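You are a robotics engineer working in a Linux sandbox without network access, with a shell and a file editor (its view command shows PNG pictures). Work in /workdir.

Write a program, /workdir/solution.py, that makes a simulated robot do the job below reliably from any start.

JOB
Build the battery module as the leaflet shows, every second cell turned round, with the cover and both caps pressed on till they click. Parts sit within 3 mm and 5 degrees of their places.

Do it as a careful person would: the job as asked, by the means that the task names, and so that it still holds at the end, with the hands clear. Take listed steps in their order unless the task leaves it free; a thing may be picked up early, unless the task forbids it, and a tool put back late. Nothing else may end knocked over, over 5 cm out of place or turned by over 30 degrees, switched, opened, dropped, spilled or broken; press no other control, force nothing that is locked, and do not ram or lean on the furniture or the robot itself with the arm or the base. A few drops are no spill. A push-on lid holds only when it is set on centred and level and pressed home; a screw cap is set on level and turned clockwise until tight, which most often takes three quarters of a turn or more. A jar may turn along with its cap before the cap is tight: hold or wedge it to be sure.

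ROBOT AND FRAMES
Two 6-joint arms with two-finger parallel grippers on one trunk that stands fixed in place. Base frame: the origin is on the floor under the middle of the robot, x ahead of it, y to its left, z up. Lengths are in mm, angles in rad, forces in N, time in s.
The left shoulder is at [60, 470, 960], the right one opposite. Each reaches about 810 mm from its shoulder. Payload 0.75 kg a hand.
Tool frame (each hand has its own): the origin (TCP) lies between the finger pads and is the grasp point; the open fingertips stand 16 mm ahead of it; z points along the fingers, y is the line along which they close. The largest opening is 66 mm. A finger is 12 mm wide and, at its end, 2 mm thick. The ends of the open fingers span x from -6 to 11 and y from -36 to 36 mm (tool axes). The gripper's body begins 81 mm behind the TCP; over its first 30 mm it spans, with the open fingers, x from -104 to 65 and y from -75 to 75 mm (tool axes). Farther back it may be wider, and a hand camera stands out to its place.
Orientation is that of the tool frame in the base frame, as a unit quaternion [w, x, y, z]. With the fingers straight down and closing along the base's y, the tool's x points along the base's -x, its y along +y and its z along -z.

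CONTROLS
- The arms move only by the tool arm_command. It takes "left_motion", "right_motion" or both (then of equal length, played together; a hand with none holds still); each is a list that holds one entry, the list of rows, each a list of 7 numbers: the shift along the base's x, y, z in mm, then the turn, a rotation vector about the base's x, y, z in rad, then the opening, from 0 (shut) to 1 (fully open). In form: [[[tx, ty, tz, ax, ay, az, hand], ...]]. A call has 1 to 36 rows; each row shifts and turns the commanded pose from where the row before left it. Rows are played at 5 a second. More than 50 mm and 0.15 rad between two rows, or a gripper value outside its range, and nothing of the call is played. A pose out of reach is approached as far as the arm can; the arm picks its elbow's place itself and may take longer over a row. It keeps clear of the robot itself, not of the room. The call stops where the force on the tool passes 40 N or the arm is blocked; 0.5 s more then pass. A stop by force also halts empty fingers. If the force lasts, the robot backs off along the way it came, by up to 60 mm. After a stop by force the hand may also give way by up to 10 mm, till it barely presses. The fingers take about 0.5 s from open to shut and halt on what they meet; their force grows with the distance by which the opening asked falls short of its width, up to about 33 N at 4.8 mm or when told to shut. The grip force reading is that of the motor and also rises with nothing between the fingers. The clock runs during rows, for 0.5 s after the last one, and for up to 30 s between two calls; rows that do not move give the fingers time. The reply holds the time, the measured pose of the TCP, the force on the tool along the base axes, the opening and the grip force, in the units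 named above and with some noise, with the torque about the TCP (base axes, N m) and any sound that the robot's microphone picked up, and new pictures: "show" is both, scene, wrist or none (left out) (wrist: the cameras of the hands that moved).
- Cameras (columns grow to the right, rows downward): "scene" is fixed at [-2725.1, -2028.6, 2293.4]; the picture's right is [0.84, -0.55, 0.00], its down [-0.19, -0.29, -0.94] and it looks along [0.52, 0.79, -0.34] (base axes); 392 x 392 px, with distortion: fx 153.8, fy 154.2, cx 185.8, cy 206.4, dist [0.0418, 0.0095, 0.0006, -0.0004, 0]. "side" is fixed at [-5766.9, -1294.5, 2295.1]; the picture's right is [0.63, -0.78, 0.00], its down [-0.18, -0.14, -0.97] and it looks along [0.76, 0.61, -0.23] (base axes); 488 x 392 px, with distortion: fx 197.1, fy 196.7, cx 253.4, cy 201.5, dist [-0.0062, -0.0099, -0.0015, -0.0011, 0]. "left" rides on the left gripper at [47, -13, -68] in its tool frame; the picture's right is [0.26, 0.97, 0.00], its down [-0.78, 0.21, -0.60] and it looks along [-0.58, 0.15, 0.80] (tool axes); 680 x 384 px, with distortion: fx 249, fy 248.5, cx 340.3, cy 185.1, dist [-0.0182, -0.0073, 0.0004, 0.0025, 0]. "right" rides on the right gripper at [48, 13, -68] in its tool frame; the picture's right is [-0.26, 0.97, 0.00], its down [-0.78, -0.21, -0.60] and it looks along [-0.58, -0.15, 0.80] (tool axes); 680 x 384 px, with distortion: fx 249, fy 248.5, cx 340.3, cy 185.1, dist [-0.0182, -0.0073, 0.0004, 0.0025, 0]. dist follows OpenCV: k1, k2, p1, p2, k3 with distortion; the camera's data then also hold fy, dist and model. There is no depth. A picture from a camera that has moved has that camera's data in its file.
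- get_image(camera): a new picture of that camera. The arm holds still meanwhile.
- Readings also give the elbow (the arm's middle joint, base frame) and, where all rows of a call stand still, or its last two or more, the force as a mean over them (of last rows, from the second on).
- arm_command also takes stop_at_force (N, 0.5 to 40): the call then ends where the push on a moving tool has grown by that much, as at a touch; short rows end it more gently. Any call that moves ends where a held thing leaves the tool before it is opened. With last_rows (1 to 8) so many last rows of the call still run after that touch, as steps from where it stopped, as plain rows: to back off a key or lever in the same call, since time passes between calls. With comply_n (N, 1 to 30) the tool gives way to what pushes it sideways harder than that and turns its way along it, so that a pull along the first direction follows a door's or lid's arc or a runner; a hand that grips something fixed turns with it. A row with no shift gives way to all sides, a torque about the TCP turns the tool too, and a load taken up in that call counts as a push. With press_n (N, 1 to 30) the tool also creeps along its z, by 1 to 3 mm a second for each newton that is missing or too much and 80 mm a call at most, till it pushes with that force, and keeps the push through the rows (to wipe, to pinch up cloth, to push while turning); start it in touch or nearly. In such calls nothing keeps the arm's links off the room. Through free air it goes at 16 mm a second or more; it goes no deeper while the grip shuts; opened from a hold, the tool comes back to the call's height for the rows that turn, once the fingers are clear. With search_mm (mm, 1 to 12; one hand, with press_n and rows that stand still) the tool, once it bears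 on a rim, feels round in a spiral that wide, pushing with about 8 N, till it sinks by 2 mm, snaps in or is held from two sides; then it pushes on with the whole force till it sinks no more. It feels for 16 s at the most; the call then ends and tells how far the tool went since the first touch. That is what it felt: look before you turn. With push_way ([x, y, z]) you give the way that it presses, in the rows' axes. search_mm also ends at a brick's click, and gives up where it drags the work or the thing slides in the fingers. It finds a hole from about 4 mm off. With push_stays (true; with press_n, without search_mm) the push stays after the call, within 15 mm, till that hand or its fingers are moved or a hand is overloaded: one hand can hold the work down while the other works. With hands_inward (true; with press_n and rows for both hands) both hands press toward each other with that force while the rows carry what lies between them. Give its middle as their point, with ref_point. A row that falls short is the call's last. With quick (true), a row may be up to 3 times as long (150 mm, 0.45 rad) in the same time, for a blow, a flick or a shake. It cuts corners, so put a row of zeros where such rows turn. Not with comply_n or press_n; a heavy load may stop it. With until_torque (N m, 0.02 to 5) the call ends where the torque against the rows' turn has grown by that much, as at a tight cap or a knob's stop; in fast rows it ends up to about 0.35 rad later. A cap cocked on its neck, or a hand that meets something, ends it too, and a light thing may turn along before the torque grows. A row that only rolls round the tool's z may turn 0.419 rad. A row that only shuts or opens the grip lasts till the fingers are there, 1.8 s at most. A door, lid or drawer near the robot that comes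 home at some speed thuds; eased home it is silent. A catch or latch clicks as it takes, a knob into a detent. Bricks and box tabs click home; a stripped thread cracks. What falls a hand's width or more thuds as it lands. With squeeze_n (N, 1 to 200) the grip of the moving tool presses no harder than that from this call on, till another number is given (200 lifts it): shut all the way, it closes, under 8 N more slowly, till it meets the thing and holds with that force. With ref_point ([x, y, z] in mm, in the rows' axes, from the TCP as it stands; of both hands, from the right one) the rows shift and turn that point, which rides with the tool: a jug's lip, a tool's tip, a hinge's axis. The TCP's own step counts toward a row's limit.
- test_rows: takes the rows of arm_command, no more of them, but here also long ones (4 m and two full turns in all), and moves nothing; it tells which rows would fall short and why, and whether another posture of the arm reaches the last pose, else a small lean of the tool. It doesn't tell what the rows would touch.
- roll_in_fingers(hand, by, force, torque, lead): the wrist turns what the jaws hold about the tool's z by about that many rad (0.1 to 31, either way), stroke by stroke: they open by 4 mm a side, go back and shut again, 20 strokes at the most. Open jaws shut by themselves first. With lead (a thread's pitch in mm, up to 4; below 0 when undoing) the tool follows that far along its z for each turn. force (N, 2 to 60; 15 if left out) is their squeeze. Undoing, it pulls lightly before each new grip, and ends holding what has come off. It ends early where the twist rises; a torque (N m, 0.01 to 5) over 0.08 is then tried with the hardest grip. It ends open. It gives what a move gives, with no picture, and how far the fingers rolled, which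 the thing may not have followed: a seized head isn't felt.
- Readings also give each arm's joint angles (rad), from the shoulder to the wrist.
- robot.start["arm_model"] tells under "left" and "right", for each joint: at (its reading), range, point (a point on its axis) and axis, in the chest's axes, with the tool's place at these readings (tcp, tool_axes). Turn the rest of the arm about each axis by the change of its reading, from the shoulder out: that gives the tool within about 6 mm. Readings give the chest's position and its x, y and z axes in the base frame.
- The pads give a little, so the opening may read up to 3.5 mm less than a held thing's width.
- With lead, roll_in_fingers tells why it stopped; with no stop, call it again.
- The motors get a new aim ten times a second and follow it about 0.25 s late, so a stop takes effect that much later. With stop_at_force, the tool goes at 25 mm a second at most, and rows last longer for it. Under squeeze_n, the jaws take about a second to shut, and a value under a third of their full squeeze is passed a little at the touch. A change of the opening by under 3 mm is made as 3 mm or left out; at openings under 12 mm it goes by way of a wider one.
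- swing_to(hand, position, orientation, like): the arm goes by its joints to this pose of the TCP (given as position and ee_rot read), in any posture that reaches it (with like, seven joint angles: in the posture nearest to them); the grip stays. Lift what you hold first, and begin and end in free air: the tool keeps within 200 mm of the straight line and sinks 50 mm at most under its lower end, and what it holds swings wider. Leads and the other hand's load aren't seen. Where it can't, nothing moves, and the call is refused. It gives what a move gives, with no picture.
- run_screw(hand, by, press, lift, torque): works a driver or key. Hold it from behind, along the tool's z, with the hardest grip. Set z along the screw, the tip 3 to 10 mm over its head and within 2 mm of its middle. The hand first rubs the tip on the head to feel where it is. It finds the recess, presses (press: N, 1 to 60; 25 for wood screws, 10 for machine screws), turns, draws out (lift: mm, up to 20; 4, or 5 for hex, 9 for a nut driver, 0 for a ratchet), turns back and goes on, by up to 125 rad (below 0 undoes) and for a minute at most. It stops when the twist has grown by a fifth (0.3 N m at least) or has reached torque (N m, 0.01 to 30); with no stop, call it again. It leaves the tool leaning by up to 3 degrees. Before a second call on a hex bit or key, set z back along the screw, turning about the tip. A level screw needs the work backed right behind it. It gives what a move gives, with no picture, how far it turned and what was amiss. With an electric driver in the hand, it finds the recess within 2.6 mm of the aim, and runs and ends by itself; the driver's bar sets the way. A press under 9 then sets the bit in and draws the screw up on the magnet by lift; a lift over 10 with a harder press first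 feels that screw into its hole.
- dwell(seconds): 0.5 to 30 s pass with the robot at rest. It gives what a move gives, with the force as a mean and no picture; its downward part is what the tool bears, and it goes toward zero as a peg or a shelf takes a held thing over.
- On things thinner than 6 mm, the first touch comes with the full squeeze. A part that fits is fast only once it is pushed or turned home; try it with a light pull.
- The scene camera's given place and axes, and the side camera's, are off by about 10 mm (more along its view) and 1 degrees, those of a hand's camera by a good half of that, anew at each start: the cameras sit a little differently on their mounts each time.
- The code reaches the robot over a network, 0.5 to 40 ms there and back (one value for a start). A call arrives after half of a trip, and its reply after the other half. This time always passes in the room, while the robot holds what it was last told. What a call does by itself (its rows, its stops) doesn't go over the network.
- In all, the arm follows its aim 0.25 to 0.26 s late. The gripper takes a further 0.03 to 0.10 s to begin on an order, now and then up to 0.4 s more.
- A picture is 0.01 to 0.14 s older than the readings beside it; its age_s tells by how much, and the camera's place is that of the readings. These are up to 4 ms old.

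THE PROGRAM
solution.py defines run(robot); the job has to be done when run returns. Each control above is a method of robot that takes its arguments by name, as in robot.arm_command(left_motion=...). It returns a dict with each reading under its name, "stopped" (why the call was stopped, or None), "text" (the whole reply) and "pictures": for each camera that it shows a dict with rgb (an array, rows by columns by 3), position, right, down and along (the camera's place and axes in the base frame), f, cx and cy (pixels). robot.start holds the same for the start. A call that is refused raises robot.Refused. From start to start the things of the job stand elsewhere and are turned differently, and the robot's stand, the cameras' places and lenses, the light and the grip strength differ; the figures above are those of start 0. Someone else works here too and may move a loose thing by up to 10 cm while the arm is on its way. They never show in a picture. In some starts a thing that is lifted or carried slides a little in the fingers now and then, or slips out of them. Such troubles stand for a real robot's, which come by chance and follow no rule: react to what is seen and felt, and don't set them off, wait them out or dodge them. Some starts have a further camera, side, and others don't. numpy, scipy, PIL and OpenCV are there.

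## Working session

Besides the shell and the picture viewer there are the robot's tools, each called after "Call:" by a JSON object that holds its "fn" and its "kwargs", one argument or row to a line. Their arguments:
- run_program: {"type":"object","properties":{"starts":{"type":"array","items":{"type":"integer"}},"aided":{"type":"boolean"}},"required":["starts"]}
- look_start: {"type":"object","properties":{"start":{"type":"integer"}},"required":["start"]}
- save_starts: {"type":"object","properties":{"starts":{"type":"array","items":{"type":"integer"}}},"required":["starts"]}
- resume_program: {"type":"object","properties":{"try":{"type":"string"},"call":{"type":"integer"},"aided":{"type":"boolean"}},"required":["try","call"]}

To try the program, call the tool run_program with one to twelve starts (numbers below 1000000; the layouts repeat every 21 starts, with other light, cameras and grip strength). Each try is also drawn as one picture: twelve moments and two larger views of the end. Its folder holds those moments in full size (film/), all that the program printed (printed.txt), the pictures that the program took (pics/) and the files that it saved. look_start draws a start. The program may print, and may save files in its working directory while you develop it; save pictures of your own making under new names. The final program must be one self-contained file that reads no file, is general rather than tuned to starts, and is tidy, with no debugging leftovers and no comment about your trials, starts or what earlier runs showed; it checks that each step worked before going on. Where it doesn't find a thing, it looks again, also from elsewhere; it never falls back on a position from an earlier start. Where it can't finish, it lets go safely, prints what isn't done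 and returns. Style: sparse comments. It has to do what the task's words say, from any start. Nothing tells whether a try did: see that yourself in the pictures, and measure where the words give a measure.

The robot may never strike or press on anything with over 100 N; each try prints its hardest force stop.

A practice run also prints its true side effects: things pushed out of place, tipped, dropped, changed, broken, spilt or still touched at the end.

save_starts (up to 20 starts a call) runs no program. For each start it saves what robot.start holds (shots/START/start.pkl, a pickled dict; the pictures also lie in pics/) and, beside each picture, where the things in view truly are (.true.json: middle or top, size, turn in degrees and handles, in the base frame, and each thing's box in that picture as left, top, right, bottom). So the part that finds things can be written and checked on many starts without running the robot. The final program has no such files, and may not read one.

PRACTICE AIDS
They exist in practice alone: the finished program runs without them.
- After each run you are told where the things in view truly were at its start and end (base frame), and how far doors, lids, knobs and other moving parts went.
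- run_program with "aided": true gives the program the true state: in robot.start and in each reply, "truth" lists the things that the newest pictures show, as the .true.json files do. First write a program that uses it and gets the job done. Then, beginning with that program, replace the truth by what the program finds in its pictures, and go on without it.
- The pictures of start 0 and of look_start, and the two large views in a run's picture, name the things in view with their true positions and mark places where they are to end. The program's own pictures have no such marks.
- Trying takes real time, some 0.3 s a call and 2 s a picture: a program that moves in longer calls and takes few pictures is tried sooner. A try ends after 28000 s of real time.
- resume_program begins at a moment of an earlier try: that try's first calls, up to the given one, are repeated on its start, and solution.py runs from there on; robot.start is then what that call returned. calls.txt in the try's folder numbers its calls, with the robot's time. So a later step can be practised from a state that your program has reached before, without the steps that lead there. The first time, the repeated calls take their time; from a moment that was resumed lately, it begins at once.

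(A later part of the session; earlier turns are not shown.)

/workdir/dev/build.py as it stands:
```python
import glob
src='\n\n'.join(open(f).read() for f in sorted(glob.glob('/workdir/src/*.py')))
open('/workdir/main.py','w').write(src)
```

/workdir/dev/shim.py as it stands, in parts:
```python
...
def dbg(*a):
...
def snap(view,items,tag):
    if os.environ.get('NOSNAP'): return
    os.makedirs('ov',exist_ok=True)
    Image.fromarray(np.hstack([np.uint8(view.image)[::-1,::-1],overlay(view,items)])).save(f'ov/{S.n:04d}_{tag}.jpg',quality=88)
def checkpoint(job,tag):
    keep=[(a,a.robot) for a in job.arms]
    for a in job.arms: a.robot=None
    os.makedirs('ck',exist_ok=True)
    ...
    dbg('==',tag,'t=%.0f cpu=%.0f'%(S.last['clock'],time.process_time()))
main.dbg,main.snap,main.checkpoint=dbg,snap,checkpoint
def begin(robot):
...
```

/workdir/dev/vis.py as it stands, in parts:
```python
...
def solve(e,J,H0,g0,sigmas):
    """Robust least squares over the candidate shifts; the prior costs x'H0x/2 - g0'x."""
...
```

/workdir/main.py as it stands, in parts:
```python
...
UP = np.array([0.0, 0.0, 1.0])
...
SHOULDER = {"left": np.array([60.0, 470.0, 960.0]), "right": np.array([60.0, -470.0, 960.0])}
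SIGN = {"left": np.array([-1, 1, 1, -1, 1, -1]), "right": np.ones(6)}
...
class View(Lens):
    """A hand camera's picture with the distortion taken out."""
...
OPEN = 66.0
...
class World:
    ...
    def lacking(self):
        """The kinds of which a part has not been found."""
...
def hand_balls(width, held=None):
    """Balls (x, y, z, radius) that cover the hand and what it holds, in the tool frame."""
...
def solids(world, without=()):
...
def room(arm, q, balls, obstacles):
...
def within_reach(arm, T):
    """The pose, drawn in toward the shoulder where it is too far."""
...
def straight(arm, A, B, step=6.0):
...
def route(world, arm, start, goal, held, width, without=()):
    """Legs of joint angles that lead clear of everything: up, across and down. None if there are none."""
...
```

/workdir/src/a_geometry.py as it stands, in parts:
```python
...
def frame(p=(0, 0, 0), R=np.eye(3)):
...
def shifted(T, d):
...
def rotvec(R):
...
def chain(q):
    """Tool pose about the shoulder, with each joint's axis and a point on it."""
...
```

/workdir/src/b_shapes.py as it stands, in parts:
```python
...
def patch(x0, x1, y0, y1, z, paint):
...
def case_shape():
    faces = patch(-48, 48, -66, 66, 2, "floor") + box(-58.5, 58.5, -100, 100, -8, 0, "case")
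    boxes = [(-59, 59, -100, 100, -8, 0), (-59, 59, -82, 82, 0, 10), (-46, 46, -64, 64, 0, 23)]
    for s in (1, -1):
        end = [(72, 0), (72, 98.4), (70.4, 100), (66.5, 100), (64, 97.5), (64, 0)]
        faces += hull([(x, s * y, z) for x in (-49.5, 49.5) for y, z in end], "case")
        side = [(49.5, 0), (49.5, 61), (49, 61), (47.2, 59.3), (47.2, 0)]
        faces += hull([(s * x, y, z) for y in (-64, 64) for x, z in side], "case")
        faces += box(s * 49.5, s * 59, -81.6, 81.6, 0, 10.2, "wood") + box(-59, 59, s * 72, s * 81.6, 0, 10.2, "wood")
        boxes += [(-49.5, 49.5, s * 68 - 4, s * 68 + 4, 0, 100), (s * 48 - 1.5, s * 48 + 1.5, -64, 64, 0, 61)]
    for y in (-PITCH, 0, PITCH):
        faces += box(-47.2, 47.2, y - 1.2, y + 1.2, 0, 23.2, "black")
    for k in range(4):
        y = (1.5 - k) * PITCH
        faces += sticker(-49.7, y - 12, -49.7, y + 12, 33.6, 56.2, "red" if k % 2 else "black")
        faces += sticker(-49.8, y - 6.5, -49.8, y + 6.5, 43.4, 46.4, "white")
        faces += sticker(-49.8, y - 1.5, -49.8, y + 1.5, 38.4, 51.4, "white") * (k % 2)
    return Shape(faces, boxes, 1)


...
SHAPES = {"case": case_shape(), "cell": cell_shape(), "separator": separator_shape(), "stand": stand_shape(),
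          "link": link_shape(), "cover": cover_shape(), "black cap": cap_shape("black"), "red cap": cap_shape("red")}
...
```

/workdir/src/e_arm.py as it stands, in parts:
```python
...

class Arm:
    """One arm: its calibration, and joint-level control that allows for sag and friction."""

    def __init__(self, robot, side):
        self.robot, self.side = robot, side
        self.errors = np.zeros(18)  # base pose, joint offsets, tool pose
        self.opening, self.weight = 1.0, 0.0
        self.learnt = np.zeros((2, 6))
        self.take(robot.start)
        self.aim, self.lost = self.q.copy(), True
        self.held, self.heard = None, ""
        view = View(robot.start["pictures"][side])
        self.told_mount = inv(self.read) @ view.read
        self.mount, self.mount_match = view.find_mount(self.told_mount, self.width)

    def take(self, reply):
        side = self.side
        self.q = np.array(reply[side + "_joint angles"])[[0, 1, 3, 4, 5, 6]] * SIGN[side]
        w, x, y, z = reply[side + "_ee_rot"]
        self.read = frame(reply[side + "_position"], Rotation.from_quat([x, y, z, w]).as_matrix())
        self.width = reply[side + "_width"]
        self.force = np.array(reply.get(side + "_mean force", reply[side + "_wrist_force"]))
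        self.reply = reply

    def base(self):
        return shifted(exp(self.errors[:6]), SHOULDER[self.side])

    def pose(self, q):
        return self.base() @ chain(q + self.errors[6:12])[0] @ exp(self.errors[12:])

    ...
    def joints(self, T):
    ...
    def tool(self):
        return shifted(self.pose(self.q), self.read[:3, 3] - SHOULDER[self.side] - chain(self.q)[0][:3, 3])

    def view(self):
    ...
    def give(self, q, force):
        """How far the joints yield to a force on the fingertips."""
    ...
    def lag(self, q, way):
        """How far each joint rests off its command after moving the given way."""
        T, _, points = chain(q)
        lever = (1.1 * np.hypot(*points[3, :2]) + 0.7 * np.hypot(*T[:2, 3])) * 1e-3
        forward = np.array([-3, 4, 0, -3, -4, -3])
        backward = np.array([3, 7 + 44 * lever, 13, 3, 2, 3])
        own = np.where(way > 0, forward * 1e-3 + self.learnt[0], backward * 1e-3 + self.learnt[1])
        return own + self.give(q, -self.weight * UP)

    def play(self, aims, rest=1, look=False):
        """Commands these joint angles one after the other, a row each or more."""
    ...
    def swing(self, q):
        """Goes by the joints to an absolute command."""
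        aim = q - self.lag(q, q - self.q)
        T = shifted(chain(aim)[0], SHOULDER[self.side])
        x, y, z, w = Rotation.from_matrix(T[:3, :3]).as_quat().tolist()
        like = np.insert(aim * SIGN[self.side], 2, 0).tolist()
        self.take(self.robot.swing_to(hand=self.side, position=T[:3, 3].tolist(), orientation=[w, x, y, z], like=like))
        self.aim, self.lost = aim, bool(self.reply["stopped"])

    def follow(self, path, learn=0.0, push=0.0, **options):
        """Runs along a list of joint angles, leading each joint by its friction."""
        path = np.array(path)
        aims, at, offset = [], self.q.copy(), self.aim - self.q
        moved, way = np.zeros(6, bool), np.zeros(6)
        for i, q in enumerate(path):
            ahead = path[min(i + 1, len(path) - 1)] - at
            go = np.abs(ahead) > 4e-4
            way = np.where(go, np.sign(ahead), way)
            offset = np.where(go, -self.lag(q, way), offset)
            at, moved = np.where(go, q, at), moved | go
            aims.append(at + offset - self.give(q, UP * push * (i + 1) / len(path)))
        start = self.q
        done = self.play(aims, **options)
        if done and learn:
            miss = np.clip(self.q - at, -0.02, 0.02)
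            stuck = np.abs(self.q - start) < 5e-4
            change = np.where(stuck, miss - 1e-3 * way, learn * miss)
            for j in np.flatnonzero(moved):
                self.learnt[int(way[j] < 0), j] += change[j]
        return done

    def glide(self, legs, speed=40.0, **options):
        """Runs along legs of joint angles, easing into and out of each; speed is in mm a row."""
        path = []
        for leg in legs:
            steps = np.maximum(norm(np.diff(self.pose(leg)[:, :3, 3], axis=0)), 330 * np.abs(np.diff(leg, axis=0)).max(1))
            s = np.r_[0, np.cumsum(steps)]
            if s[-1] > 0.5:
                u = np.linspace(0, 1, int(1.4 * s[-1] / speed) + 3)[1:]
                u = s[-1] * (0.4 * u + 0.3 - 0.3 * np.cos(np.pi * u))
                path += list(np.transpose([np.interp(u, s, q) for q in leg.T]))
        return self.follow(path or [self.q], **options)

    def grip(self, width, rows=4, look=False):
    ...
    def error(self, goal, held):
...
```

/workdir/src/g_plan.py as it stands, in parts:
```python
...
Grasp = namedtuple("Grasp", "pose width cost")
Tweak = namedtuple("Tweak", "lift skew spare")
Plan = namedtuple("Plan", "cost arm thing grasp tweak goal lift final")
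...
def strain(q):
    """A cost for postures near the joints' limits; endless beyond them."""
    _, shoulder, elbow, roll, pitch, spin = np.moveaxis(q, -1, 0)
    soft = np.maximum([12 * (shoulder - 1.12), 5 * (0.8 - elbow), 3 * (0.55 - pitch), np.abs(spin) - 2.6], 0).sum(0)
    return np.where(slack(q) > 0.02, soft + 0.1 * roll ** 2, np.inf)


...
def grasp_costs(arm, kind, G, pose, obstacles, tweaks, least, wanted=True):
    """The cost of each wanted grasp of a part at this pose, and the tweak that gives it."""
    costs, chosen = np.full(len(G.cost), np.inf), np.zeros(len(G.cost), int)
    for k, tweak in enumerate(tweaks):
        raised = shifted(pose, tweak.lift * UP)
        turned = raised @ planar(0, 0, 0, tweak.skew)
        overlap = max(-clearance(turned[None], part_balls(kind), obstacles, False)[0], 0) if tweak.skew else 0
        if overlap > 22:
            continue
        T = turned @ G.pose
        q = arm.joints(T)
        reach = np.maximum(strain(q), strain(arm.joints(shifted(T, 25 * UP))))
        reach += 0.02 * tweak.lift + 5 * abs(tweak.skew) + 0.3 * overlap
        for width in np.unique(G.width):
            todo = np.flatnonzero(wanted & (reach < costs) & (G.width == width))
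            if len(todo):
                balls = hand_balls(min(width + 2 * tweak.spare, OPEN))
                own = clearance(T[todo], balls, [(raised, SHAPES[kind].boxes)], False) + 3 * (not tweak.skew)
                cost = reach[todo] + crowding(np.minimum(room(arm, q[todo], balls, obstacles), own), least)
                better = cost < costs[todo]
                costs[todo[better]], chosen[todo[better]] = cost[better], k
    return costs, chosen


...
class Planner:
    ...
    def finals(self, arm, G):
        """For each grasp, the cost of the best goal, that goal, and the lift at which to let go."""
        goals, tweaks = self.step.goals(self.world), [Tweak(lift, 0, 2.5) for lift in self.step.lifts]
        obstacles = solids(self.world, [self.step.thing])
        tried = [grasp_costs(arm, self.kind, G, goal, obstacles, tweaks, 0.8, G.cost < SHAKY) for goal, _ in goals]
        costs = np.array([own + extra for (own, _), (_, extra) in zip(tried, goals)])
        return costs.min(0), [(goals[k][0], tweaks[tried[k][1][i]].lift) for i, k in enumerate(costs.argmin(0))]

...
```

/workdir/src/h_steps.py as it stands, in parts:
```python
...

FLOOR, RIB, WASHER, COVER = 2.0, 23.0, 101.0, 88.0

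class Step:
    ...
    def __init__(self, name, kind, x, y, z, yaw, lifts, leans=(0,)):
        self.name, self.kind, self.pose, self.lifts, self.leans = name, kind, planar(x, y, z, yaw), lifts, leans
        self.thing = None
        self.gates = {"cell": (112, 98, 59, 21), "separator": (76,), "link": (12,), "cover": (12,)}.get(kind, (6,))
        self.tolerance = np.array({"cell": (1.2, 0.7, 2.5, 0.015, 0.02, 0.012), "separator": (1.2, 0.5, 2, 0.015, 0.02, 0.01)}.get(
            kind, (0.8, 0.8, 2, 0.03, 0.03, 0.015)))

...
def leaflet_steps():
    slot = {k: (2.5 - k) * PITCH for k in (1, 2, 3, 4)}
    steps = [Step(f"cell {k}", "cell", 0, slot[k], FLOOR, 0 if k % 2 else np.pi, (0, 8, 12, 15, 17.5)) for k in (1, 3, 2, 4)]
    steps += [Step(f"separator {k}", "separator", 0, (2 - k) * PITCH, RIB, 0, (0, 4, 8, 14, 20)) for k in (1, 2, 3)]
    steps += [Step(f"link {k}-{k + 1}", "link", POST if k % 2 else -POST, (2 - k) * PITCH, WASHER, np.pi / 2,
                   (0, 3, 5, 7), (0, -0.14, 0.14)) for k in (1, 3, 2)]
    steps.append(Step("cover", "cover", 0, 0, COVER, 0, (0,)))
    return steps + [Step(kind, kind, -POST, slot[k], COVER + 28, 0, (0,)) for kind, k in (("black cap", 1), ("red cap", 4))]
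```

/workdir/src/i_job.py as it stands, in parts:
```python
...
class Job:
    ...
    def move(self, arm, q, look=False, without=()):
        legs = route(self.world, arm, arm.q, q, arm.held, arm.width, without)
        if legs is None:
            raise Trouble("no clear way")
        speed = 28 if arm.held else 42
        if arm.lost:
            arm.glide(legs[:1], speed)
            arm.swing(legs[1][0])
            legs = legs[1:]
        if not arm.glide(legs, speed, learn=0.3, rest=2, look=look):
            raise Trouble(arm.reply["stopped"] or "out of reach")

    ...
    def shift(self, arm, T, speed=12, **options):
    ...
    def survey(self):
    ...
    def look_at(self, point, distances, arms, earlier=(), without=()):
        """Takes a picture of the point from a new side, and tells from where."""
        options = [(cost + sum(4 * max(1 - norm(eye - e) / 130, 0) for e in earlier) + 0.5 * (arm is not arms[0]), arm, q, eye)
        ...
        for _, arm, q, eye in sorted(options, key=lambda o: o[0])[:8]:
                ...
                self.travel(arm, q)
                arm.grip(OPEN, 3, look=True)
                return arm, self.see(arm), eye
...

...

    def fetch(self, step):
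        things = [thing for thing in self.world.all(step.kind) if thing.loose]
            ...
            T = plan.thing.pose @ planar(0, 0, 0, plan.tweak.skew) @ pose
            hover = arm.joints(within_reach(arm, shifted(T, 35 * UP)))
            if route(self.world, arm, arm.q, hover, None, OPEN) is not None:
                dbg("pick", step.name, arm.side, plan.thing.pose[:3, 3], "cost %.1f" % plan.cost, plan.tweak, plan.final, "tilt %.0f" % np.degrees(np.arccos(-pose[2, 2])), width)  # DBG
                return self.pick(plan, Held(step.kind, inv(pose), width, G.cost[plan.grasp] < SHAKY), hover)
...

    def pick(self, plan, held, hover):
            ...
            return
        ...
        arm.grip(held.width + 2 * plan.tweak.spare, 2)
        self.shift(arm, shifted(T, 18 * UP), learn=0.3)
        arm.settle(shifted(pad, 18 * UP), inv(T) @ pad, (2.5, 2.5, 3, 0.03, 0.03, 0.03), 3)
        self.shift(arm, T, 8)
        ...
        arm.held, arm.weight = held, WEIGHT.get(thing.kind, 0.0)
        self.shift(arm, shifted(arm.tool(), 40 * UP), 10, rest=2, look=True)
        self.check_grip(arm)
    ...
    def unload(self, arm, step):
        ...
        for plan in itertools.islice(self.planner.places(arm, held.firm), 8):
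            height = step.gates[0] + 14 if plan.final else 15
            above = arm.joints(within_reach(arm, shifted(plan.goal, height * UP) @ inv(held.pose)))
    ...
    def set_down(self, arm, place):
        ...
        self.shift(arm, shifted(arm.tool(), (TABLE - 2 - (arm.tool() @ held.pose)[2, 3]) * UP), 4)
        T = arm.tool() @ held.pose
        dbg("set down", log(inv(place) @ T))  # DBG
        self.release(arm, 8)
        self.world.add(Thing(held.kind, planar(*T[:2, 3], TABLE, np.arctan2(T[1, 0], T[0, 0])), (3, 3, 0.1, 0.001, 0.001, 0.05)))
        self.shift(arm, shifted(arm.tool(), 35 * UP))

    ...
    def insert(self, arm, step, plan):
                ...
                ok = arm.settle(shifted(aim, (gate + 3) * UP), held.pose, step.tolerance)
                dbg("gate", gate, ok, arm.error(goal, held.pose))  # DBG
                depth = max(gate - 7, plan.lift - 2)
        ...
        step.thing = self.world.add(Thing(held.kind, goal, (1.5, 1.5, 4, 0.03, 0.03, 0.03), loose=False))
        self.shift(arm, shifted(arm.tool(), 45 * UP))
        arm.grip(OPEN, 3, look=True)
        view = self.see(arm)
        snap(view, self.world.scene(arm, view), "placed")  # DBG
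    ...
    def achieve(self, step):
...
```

```bash
cd /workdir
python3 - <<'E'
p='/workdir/src/e_arm.py';s=open(p).read()
a=s.index('    def take(');b=s.index('    def base(')
s=s[:a]+'''    def take(self, reply):
        side = self.side
        q = np.array(reply[side + "_joint angles"])[[0, 1, 3, 4, 5, 6]] * SIGN[side]
        w, x, y, z = reply[side + "_ee_rot"]
        self.read = frame(reply[side + "_position"], Rotation.from_quat([x, y, z, w]).as_matrix())
        T, axes, points = chain(q)  # the tool's position is read more finely than the joints
        J = np.vstack([np.cross(axes, T[:3, 3] - points).T / 160, axes.T])
        r = np.r_[(self.read[:3, 3] - SHOULDER[side] - T[:3, 3]) / 160, rotvec(self.read[:3, :3] @ T[:3, :3].T)]
        self.q = q + np.linalg.solve(J.T @ J + np.eye(6), J.T @ r)
        self.width = reply[side + "_width"]
        self.force = np.array(reply.get(side + "_mean force", reply[side + "_wrist_force"]))
        self.reply = reply

'''+s[b:]
s=s.replace("        return shifted(self.pose(self.q), self.read[:3, 3] - SHOULDER[self.side] - chain(self.q)[0][:3, 3])","        return self.pose(self.q)")
s=s.replace('''        """How far each joint rests off its command after moving the given way."""''','''        """How far each joint is off its command while it moves the given way (1, -1, or 0 for at ease)."""''')
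s=s.replace('''        own = np.where(way > 0, forward * 1e-3 + self.learnt[0], backward * 1e-3 + self.learnt[1])
''','''        own = (forward * 1e-3 + self.learnt[0]) * (1 + way) / 2 + (backward * 1e-3 + self.learnt[1]) * (1 - way) / 2
''')
s=s.replace('''                self.aim, self.lost = self.q.copy(), True
                return False''','''                self.aim, self.lost = self.q - np.clip(0, self.lag(self.q, 1), self.lag(self.q, -1)), True
                return False''')
s=s.replace("aim = q - self.lag(q, q - self.q)","aim = q - self.lag(q, 0)")
a=s.index('    def follow(');b=s.index('    def glide(')
s=s[:a]+'''    def follow(self, path, learn=0.0, push=0.0, rest=0, look=False):
        """Runs along a list of joint angles, leading each joint by its friction, and eases off at the end."""
        aims, at, last = [], self.q, np.zeros(6)
        path = list(stairs(self.q, path))
        for i, (q, rows) in enumerate(path):
            way = np.sign(q - at) * (np.abs(q - at) > 3e-4)
            at, last = np.where(way, q, at), np.where(way, way, last)
            aims += [at - self.lag(q, way if rows > 1 else last) - self.give(q, UP * push * (i + 1) / len(path))] * rows
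        aims += aims[-1:] * 2 + [at - self.lag(at, 0)] * (not push)
        start = self.q
        done = self.play(aims, rest, look)
        if done and learn:
            miss = np.clip(self.q - at, -0.012, 0.012)
            change = np.where(np.abs(self.q - start) < 5e-4, miss - 1e-3 * last, learn * miss)
            for j in np.flatnonzero(last):
                self.learnt[int(last[j] < 0), j] += change[j]
        return done

'''+s[b:]
s=s.replace('''class Arm:''','''def stairs(before, path):
    """Postures and their rows. Near a straight elbow, drawing in all joints at once reads as an overload."""
    for q in path:
        if before[2] < 0.8 and q[1] < before[1] and q[2] > before[2] and q[4] < before[4] + 0.002:
            yield np.where(np.arange(6) == 1, q, before), 3
            yield q, 3
        else:
            yield q, 1
        before = q


class Arm:''')
open(p,'w').write(s)
p='/workdir/src/g_plan.py';s=open(p).read()
s=s.replace("5 * (0.8 - elbow), 3 *","4 * (1.1 - elbow), 8 * (0.8 - elbow), 3 *")
s=s.replace('''Tweak = namedtuple("Tweak", "lift skew spare")''','''Tweak = namedtuple("Tweak", "lift skew spare rise", defaults=[30])''')
s=s.replace("strain(arm.joints(shifted(T, 25 * UP))))","strain(arm.joints(shifted(T, (tweak.rise - tweak.lift) * UP))))")
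s=s.replace("[Tweak(lift, 0, 2.5) for lift","[Tweak(lift, 0, 2.5, self.step.gates[0] + 10) for lift")
open(p,'w').write(s)
p='/workdir/src/h_steps.py';s=open(p).read()
s=s.replace("(112, 98, 59, 21)","(98, 59, 21)")
open(p,'w').write(s)
p='/workdir/src/i_job.py';s=open(p).read()
s=s.replace("step.gates[0] + 14 if","step.gates[0] + 20 if")
s=s.replace("learn=0.3, rest=2, look","learn=0.3, look").replace(", rest=2, look=True",", look=True")
s=s.replace('''dbg("gate", gate, ok, arm.error(goal, held.pose))''','''dbg("gate", gate, ok, arm.error(goal, held.pose), tuple(arm.q), arm.force)''')
open(p,'w').write(s)
E
cat > solution.py <<'E'
import sys
sys.path.insert(0,'/workdir/dev')
from shim import *
def run(robot):
    job,S,resumed=begin(robot)
    try:
        if not resumed: job.survey()
        dbg('lacking',job.world.lacking(),[b[0][:3,3] for b in job.world.boards])
        for step in job.steps[:7]: job.achieve(step)
    except Exception: dbg(traceback.format_exc());print(traceback.format_exc()[-60:])
E
python3 dev/build.py; python3 dev/mont.py 2>/dev/null; python3 - <<'E'
from PIL import Image
fs=['011_start4/ov/0025_grip','011_start4/ov/0089_grip','011_start4/ov/0092_placed']
m=Image.new('RGB',(1360,384*3))
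for i,f in enumerate(fs): m.paste(Image.open(f'/workdir/runs/{f}.jpg'),(0,384*i))
m.save('/tmp/m.png')
E
tail -22 runs/011_start4/log.txt | grep -v '#' | cut -c1-200
```

```text
92 placed True [1.6 -0.7 2.1 | 0.1 -0.6 0.3]
92 == cell 1 t=174 cpu=13
92 == cell 3 t=174 cpu=13
92 pick cell 3 right (360.7 108.6 740.0) cost 1.3 0 0 8 True tilt 45 28.00
96 Traceback (most recent call last):
  File "solution.py", line 9, in run
    for step in job.steps[:7]: job.achieve(step)
                               ~~~~~~~~~~~^^^^^^
  File "/workdir/main.py", line 1515, in achieve
    self.fetch(step)
    ~~~~~~~~~~^^^^^^
  File "/workdir/main.py", line 1391, in fetch
    return self.pick(plan, Held(step.kind, inv(pose), width, G.cost[plan.grasp] < SHAKY), hover)
           ~~~~~~~~~^^^^^^^^^^^^^^^^^^^^^^^^^^^^^^^^^^^^^^^^^^^^^^^^^^^^^^^^^^^^^^^^^^^^^^^^^^^^
  File "/workdir/main.py", line 1406, in pick
    raise Trouble(f"the {thing.kind} does not show clearly")
main.Trouble: the cell does not show clearly
```

View /tmp/m.png

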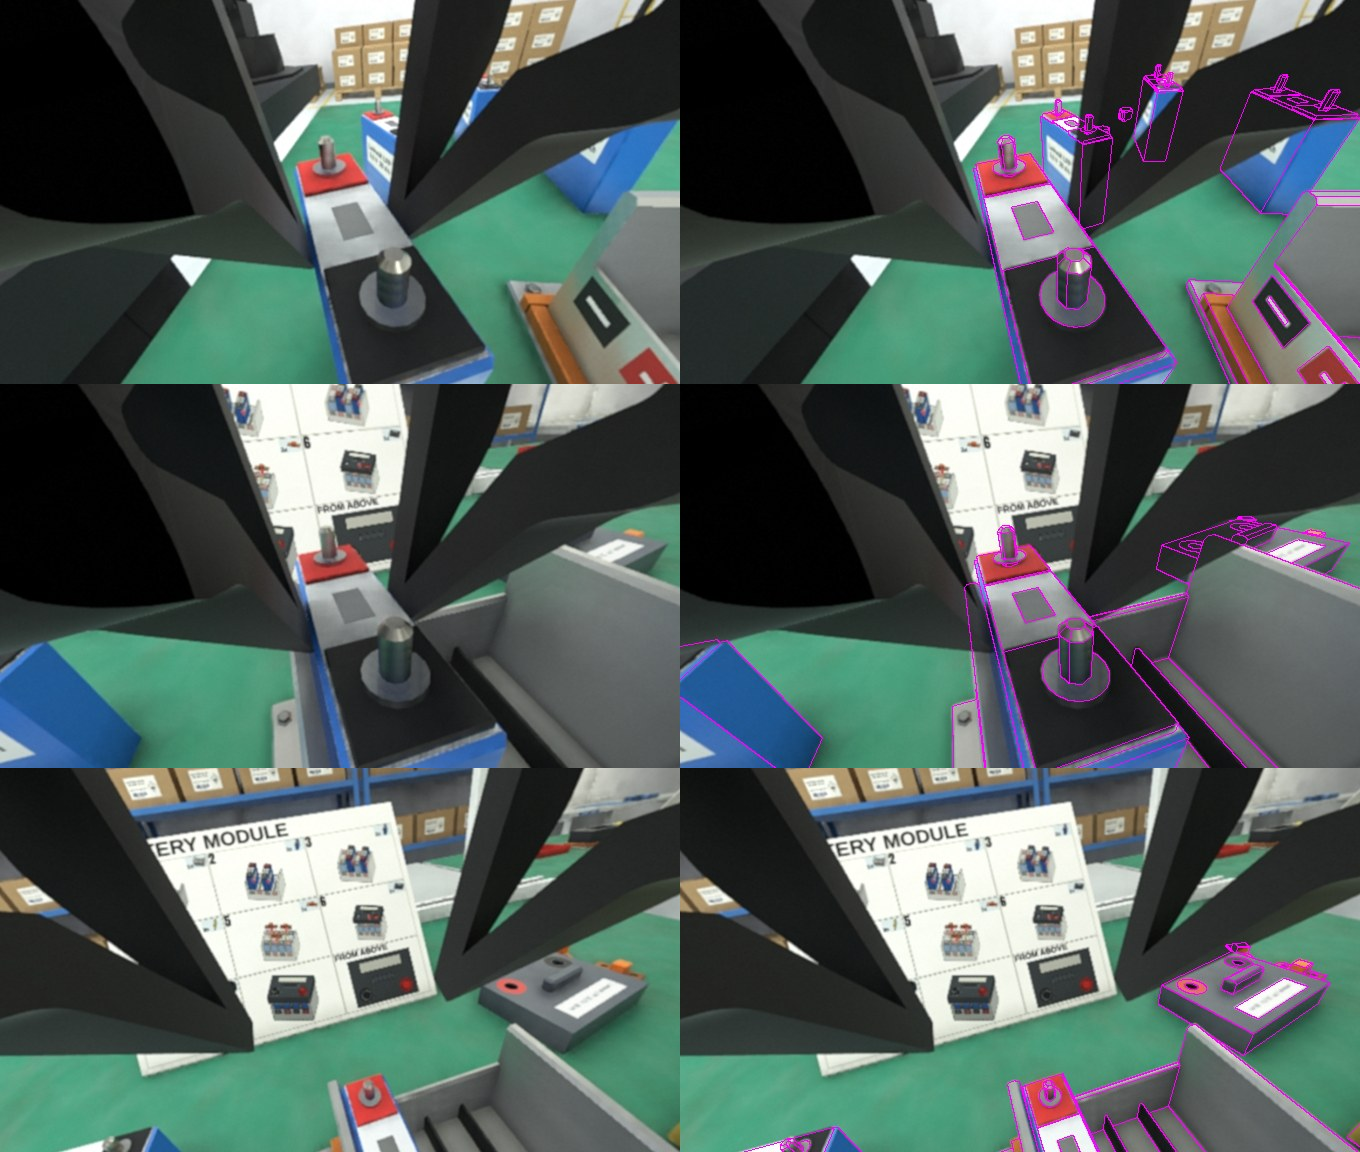

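```bash
cd /workdir && python3 - <<'E'
p='/workdir/src/i_job.py';s=open(p).read()
s=s.replace('''            hover = arm.joints(within_reach(arm, shifted(T, 35 * UP)))
            if route(self.world, arm, arm.q, hover, None, OPEN) is not None:
''','''            hover = self.hover(arm, T)
            if hover is not None:
''')
s=s.replace('''    def fetch(self, step):''','''    def hover(self, arm, T):
        """A posture drawn back from this tool pose, so that the camera shows what the fingers were at."""
        for back, up in ((45, 12), (35, 22), (60, 30), (20, 25), (0, 30)):
            q = arm.joints(within_reach(arm, shifted(T @ frame((0, 0, -back)), up * UP)))
            if room(arm, q[None], hand_balls(OPEN), solids(self.world))[0] > 4 and route(self.world, arm, arm.q, q, None, OPEN):
                return q

    def fetch(self, step):''')
s=s.replace('''        self.shift(arm, shifted(T, 18 * UP), learn=0.3)
''','''        over = arm.joints(shifted(T, 18 * UP))
        leg = straight(arm, arm.tool(), arm.pose(over))
        if room(arm, leg, hand_balls(arm.width), solids(self.world)).min() > 3:
            arm.glide([leg], 14, learn=0.3)
        else:
            self.move(arm, over)
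''')
s=s.replace('''        self.shift(arm, shifted(arm.tool(), 45 * UP))
        arm.grip(OPEN, 3, look=True)
''','''        T = arm.tool()
        self.shift(arm, shifted(T, 25 * UP))
        self.move(arm, self.hover(arm, T))
        arm.grip(OPEN, 3, look=True)
''')
open(p,'w').write(s)
p='/workdir/src/h_steps.py';s=open(p).read()
s=s.replace("2.0, 23.0, 101.0, 88.0","5.5, 23.0, 104.0, 88.0").replace("(98, 59, 21)","(94.5, 55.5, 17.7)").replace("(0, 8, 12, 15, 17.5)","(0, 4, 8, 11, 14)")
open(p,'w').write(s)
p='/workdir/src/b_shapes.py';s=open(p).read()
s=s.replace('patch(-48, 48, -66, 66, 2, "floor")','patch(-48, 48, -66, 66, 5.5, "floor")')
open(p,'w').write(s)
p='/workdir/dev/shim.py';s=open(p).read()
s=s.replace('''quality=88)
''','''quality=88)
    name={id(v):k for k,v in SHAPES.items()}
    pickle.dump(dict(picture=view.picture,free=np.packbits(view.free),pose=view.pose,items=[(name.get(id(s)),T) for s,T in items],truth=getattr(S,'newest',None)),open(f'ov/{S.n:04d}_{tag}.pkl','wb'))
''')
s=s.replace("main.dbg,","_vi=View.__init__\ndef _init(s,p): _vi(s,p);s.picture=p\nView.__init__=_init\nmain.dbg,")
open(p,'w').write(s)
E
python3 dev/build.py
```

```text
(no output)
```

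Call:
{"fn": "run_program", "kwargs": {
  "starts": [4,8,13],
  "aided": true
}}

```text
start 4: the program ran to its end; ended at 178 s after 66 calls; force stops 4, the hardest at 43 N; side effects: pm cell3 is still touched; picture: runs/015_start4/film.png
truly, at the start (base frame, mm): slim prismatic cell middle [349.0, -73.0, 795.0], turned 22.0 degrees; slim prismatic cell middle [560.0, 134.0, 795.0], turned -2.0 degrees; slim prismatic cell middle [362.0, 105.0, 795.0], turned 27.0 degrees; slim prismatic cell middle [480.0, 248.0, 795.0], turned -3.0 degrees; cell separator middle [448.0, -280.0, 792.0], turned -83.0 degrees; push-on link middle [742.0, -471.0, 748.0], turned 155.0 degrees; cell separator middle [455.0, -339.0, 792.0], turned -83.0 degrees; push-on link middle [411.0, -167.0, 748.0], turned 173.0 degrees; cell separator middle [463.0, -399.0, 792.0], turned -83.0 degrees; push-on link middle [664.0, -485.0, 748.0], turned -168.0 degrees; module cover middle [644.0, -346.0, 765.0], turned 101.0 degrees; black terminal cap middle [416.0, 285.0, 751.0], turned 76.0 degrees; red terminal cap middle [470.0, 380.0, 751.0], turned 176.0 degrees; module case middle [505.0, -100.0, 798.0], turned -90.0 degrees; separator stand middle [455.0, -339.0, 755.0], turned -83.0 degrees
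truly, at the end (base frame, mm): slim prismatic cell middle [505.0, -50.0, 809.0], turned -90.0 degrees; slim prismatic cell middle [560.0, 134.0, 795.0], turned -2.0 degrees; slim prismatic cell middle [352.0, 97.0, 885.0], turned 18.0 degrees; slim prismatic cell middle [480.0, 248.0, 795.0], turned -3.0 degrees; cell separator middle [448.0, -280.0, 792.0], turned -83.0 degrees; cell separator middle [455.0, -339.0, 792.0], turned -83.0 degrees; push-on link middle [411.0, -167.0, 748.0], turned 173.0 degrees; module cover middle [644.0, -346.0, 765.0], turned 101.0 degrees; black terminal cap middle [416.0, 285.0, 751.0], turned 76.0 degrees; red terminal cap middle [470.0, 380.0, 751.0], turned 176.0 degrees; module case middle [505.0, -100.0, 798.0], turned -90.0 degrees
after the stop); the commanded pose is now the measured one

start 8: the program ran to its end; ended at 511 s after 194 calls; force stops 0; side effects: pm sheet1 is still touched; picture: runs/015_start8/film.png
truly, at the start (base frame, mm): slim prismatic cell middle [412.0, -11.0, 795.0], turned -15.0 degrees; slim prismatic cell middle [575.0, 108.0, 795.0], turned 70.0 degrees; slim prismatic cell middle [629.0, 236.0, 795.0], turned -98.0 degrees; slim prismatic cell middle [627.0, 345.0, 795.0], turned -74.0 degrees; cell separator middle [570.0, -245.0, 792.0], turned -96.0 degrees; push-on link middle [322.0, -140.0, 748.0], turned -84.0 degrees; cell separator middle [564.0, -305.0, 792.0], turned -96.0 degrees; push-on link middle [534.0, -512.0, 748.0], turned -28.0 degrees; cell separator middle [557.0, -365.0, 792.0], turned -96.0 degrees; push-on link middle [378.0, -391.0, 748.0], turned -12.0 degrees; module cover middle [709.0, -492.0, 765.0], turned 171.0 degrees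; black terminal cap middle [440.0, 466.0, 751.0], turned 141.0 degrees; red terminal cap middle [401.0, 245.0, 751.0], turned 134.0 degrees; module case middle [505.0, -50.0, 798.0], turned -90.0 degrees; separator stand middle [564.0, -305.0, 755.0], turned -96.0 degrees
truly, at the end (base frame, mm): slim prismatic cell middle [505.0, -66.0, 808.0], turned -90.0 degrees; slim prismatic cell middle [505.0, -100.0, 808.0], turned 90.0 degrees; slim prismatic cell middle [504.0, -34.0, 808.0], turned 90.0 degrees; slim prismatic cell middle [505.0, -1.0, 808.0], turned -90.0 degrees; cell separator middle [503.0, -15.0, 912.0], turned -90.0 degrees; push-on link middle [322.0, -140.0, 748.0], turned -84.0 degrees; cell separator middle [564.0, -303.0, 792.0], turned -96.0 degrees; cell separator middle [557.0, -363.0, 792.0], turned -96.0 degrees; push-on link middle [378.0, -391.0, 748.0], turned -12.0 degrees; module cover middle [709.0, -492.0, 765.0], turned 171.0 degrees; black terminal cap middle [440.0, 466.0, 751.0], turned 141.0 degrees; red terminal cap middle [401.0, 245.0, 751.0], turned 134.0 degrees; module case middle [505.0, -50.0, 798.0], turned -90.0 degrees; separator stand middle [564.0, -303.0, 755.0], turned -96.0 degrees; leaflet middle [839.0, -92.0, 873.0], turned -85.0 degrees
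")
main.Trouble: the separator does not show in the fingers

start 13: the program ran to its end; ended at 398 s after 142 calls; force stops 1, the hardest at 40 N; side effects: pm cell2 is still touched; picture: runs/015_start13/film.png
truly, at the start (base frame, mm): slim prismatic cell middle [360.0, -91.0, 795.0], turned -3.0 degrees; slim prismatic cell middle [533.0, 84.0, 795.0], turned 106.0 degrees; slim prismatic cell middle [496.0, 229.0, 795.0], turned 2.0 degrees; slim prismatic cell middle [541.0, 390.0, 795.0], turned -174.0 degrees; cell separator middle [406.0, -252.0, 792.0], turned -67.0 degrees; push-on link middle [598.0, -441.0, 748.0], turned 126.0 degrees; cell separator middle [430.0, -307.0, 792.0], turned -67.0 degrees; push-on link middle [604.0, -115.0, 748.0], turned -77.0 degrees; cell separator middle [453.0, -363.0, 792.0], turned -67.0 degrees; push-on link middle [294.0, -313.0, 748.0], turned 56.0 degrees; module cover middle [565.0, -318.0, 765.0], turned -90.0 degrees; black terminal cap middle [478.0, 417.0, 751.0], turned 101.0 degrees; red terminal cap middle [378.0, 210.0, 751.0], turned 134.0 degrees; module case middle [455.0, -100.0, 798.0], turned -90.0 degrees; separator stand middle [430.0, -307.0, 755.0], turned -67.0 degrees
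truly, at the end (base frame, mm): slim prismatic cell middle [455.0, -50.0, 808.0], turned -90.0 degrees; slim prismatic cell middle [524.0, 99.0, 850.0], turned 109.0 degrees; slim prismatic cell middle [454.0, -117.0, 808.0], turned -90.0 degrees; slim prismatic cell middle [455.0, -83.0, 808.0], turned 90.0 degrees; cell separator middle [406.0, -252.0, 792.0], turned -67.0 degrees; push-on link middle [598.0, -441.0, 748.0], turned 126.0 degrees; cell separator middle [430.0, -307.0, 792.0], turned -67.0 degrees; push-on link middle [604.0, -115.0, 748.0], turned -77.0 degrees; cell separator middle [453.0, -363.0, 792.0], turned -67.0 degrees; push-on link middle [294.0, -313.0, 748.0], turned 56.0 degrees; module cover middle [565.0, -318.0, 765.0], turned -90.0 degrees; black terminal cap middle [478.0, 417.0, 751.0], turned 101.0 degrees; red terminal cap middle [378.0, 210.0, 751.0], turned 134.0 degrees; module case middle [455.0, -100.0, 798.0], turned -90.0 degrees; separator stand middle [430.0, -307.0, 755.0], turned -67.0 degrees; leaflet middle [755.0, -182.0, 873.0], turned -91.0 degrees
after the stop); the commanded pose is now the measured one
```

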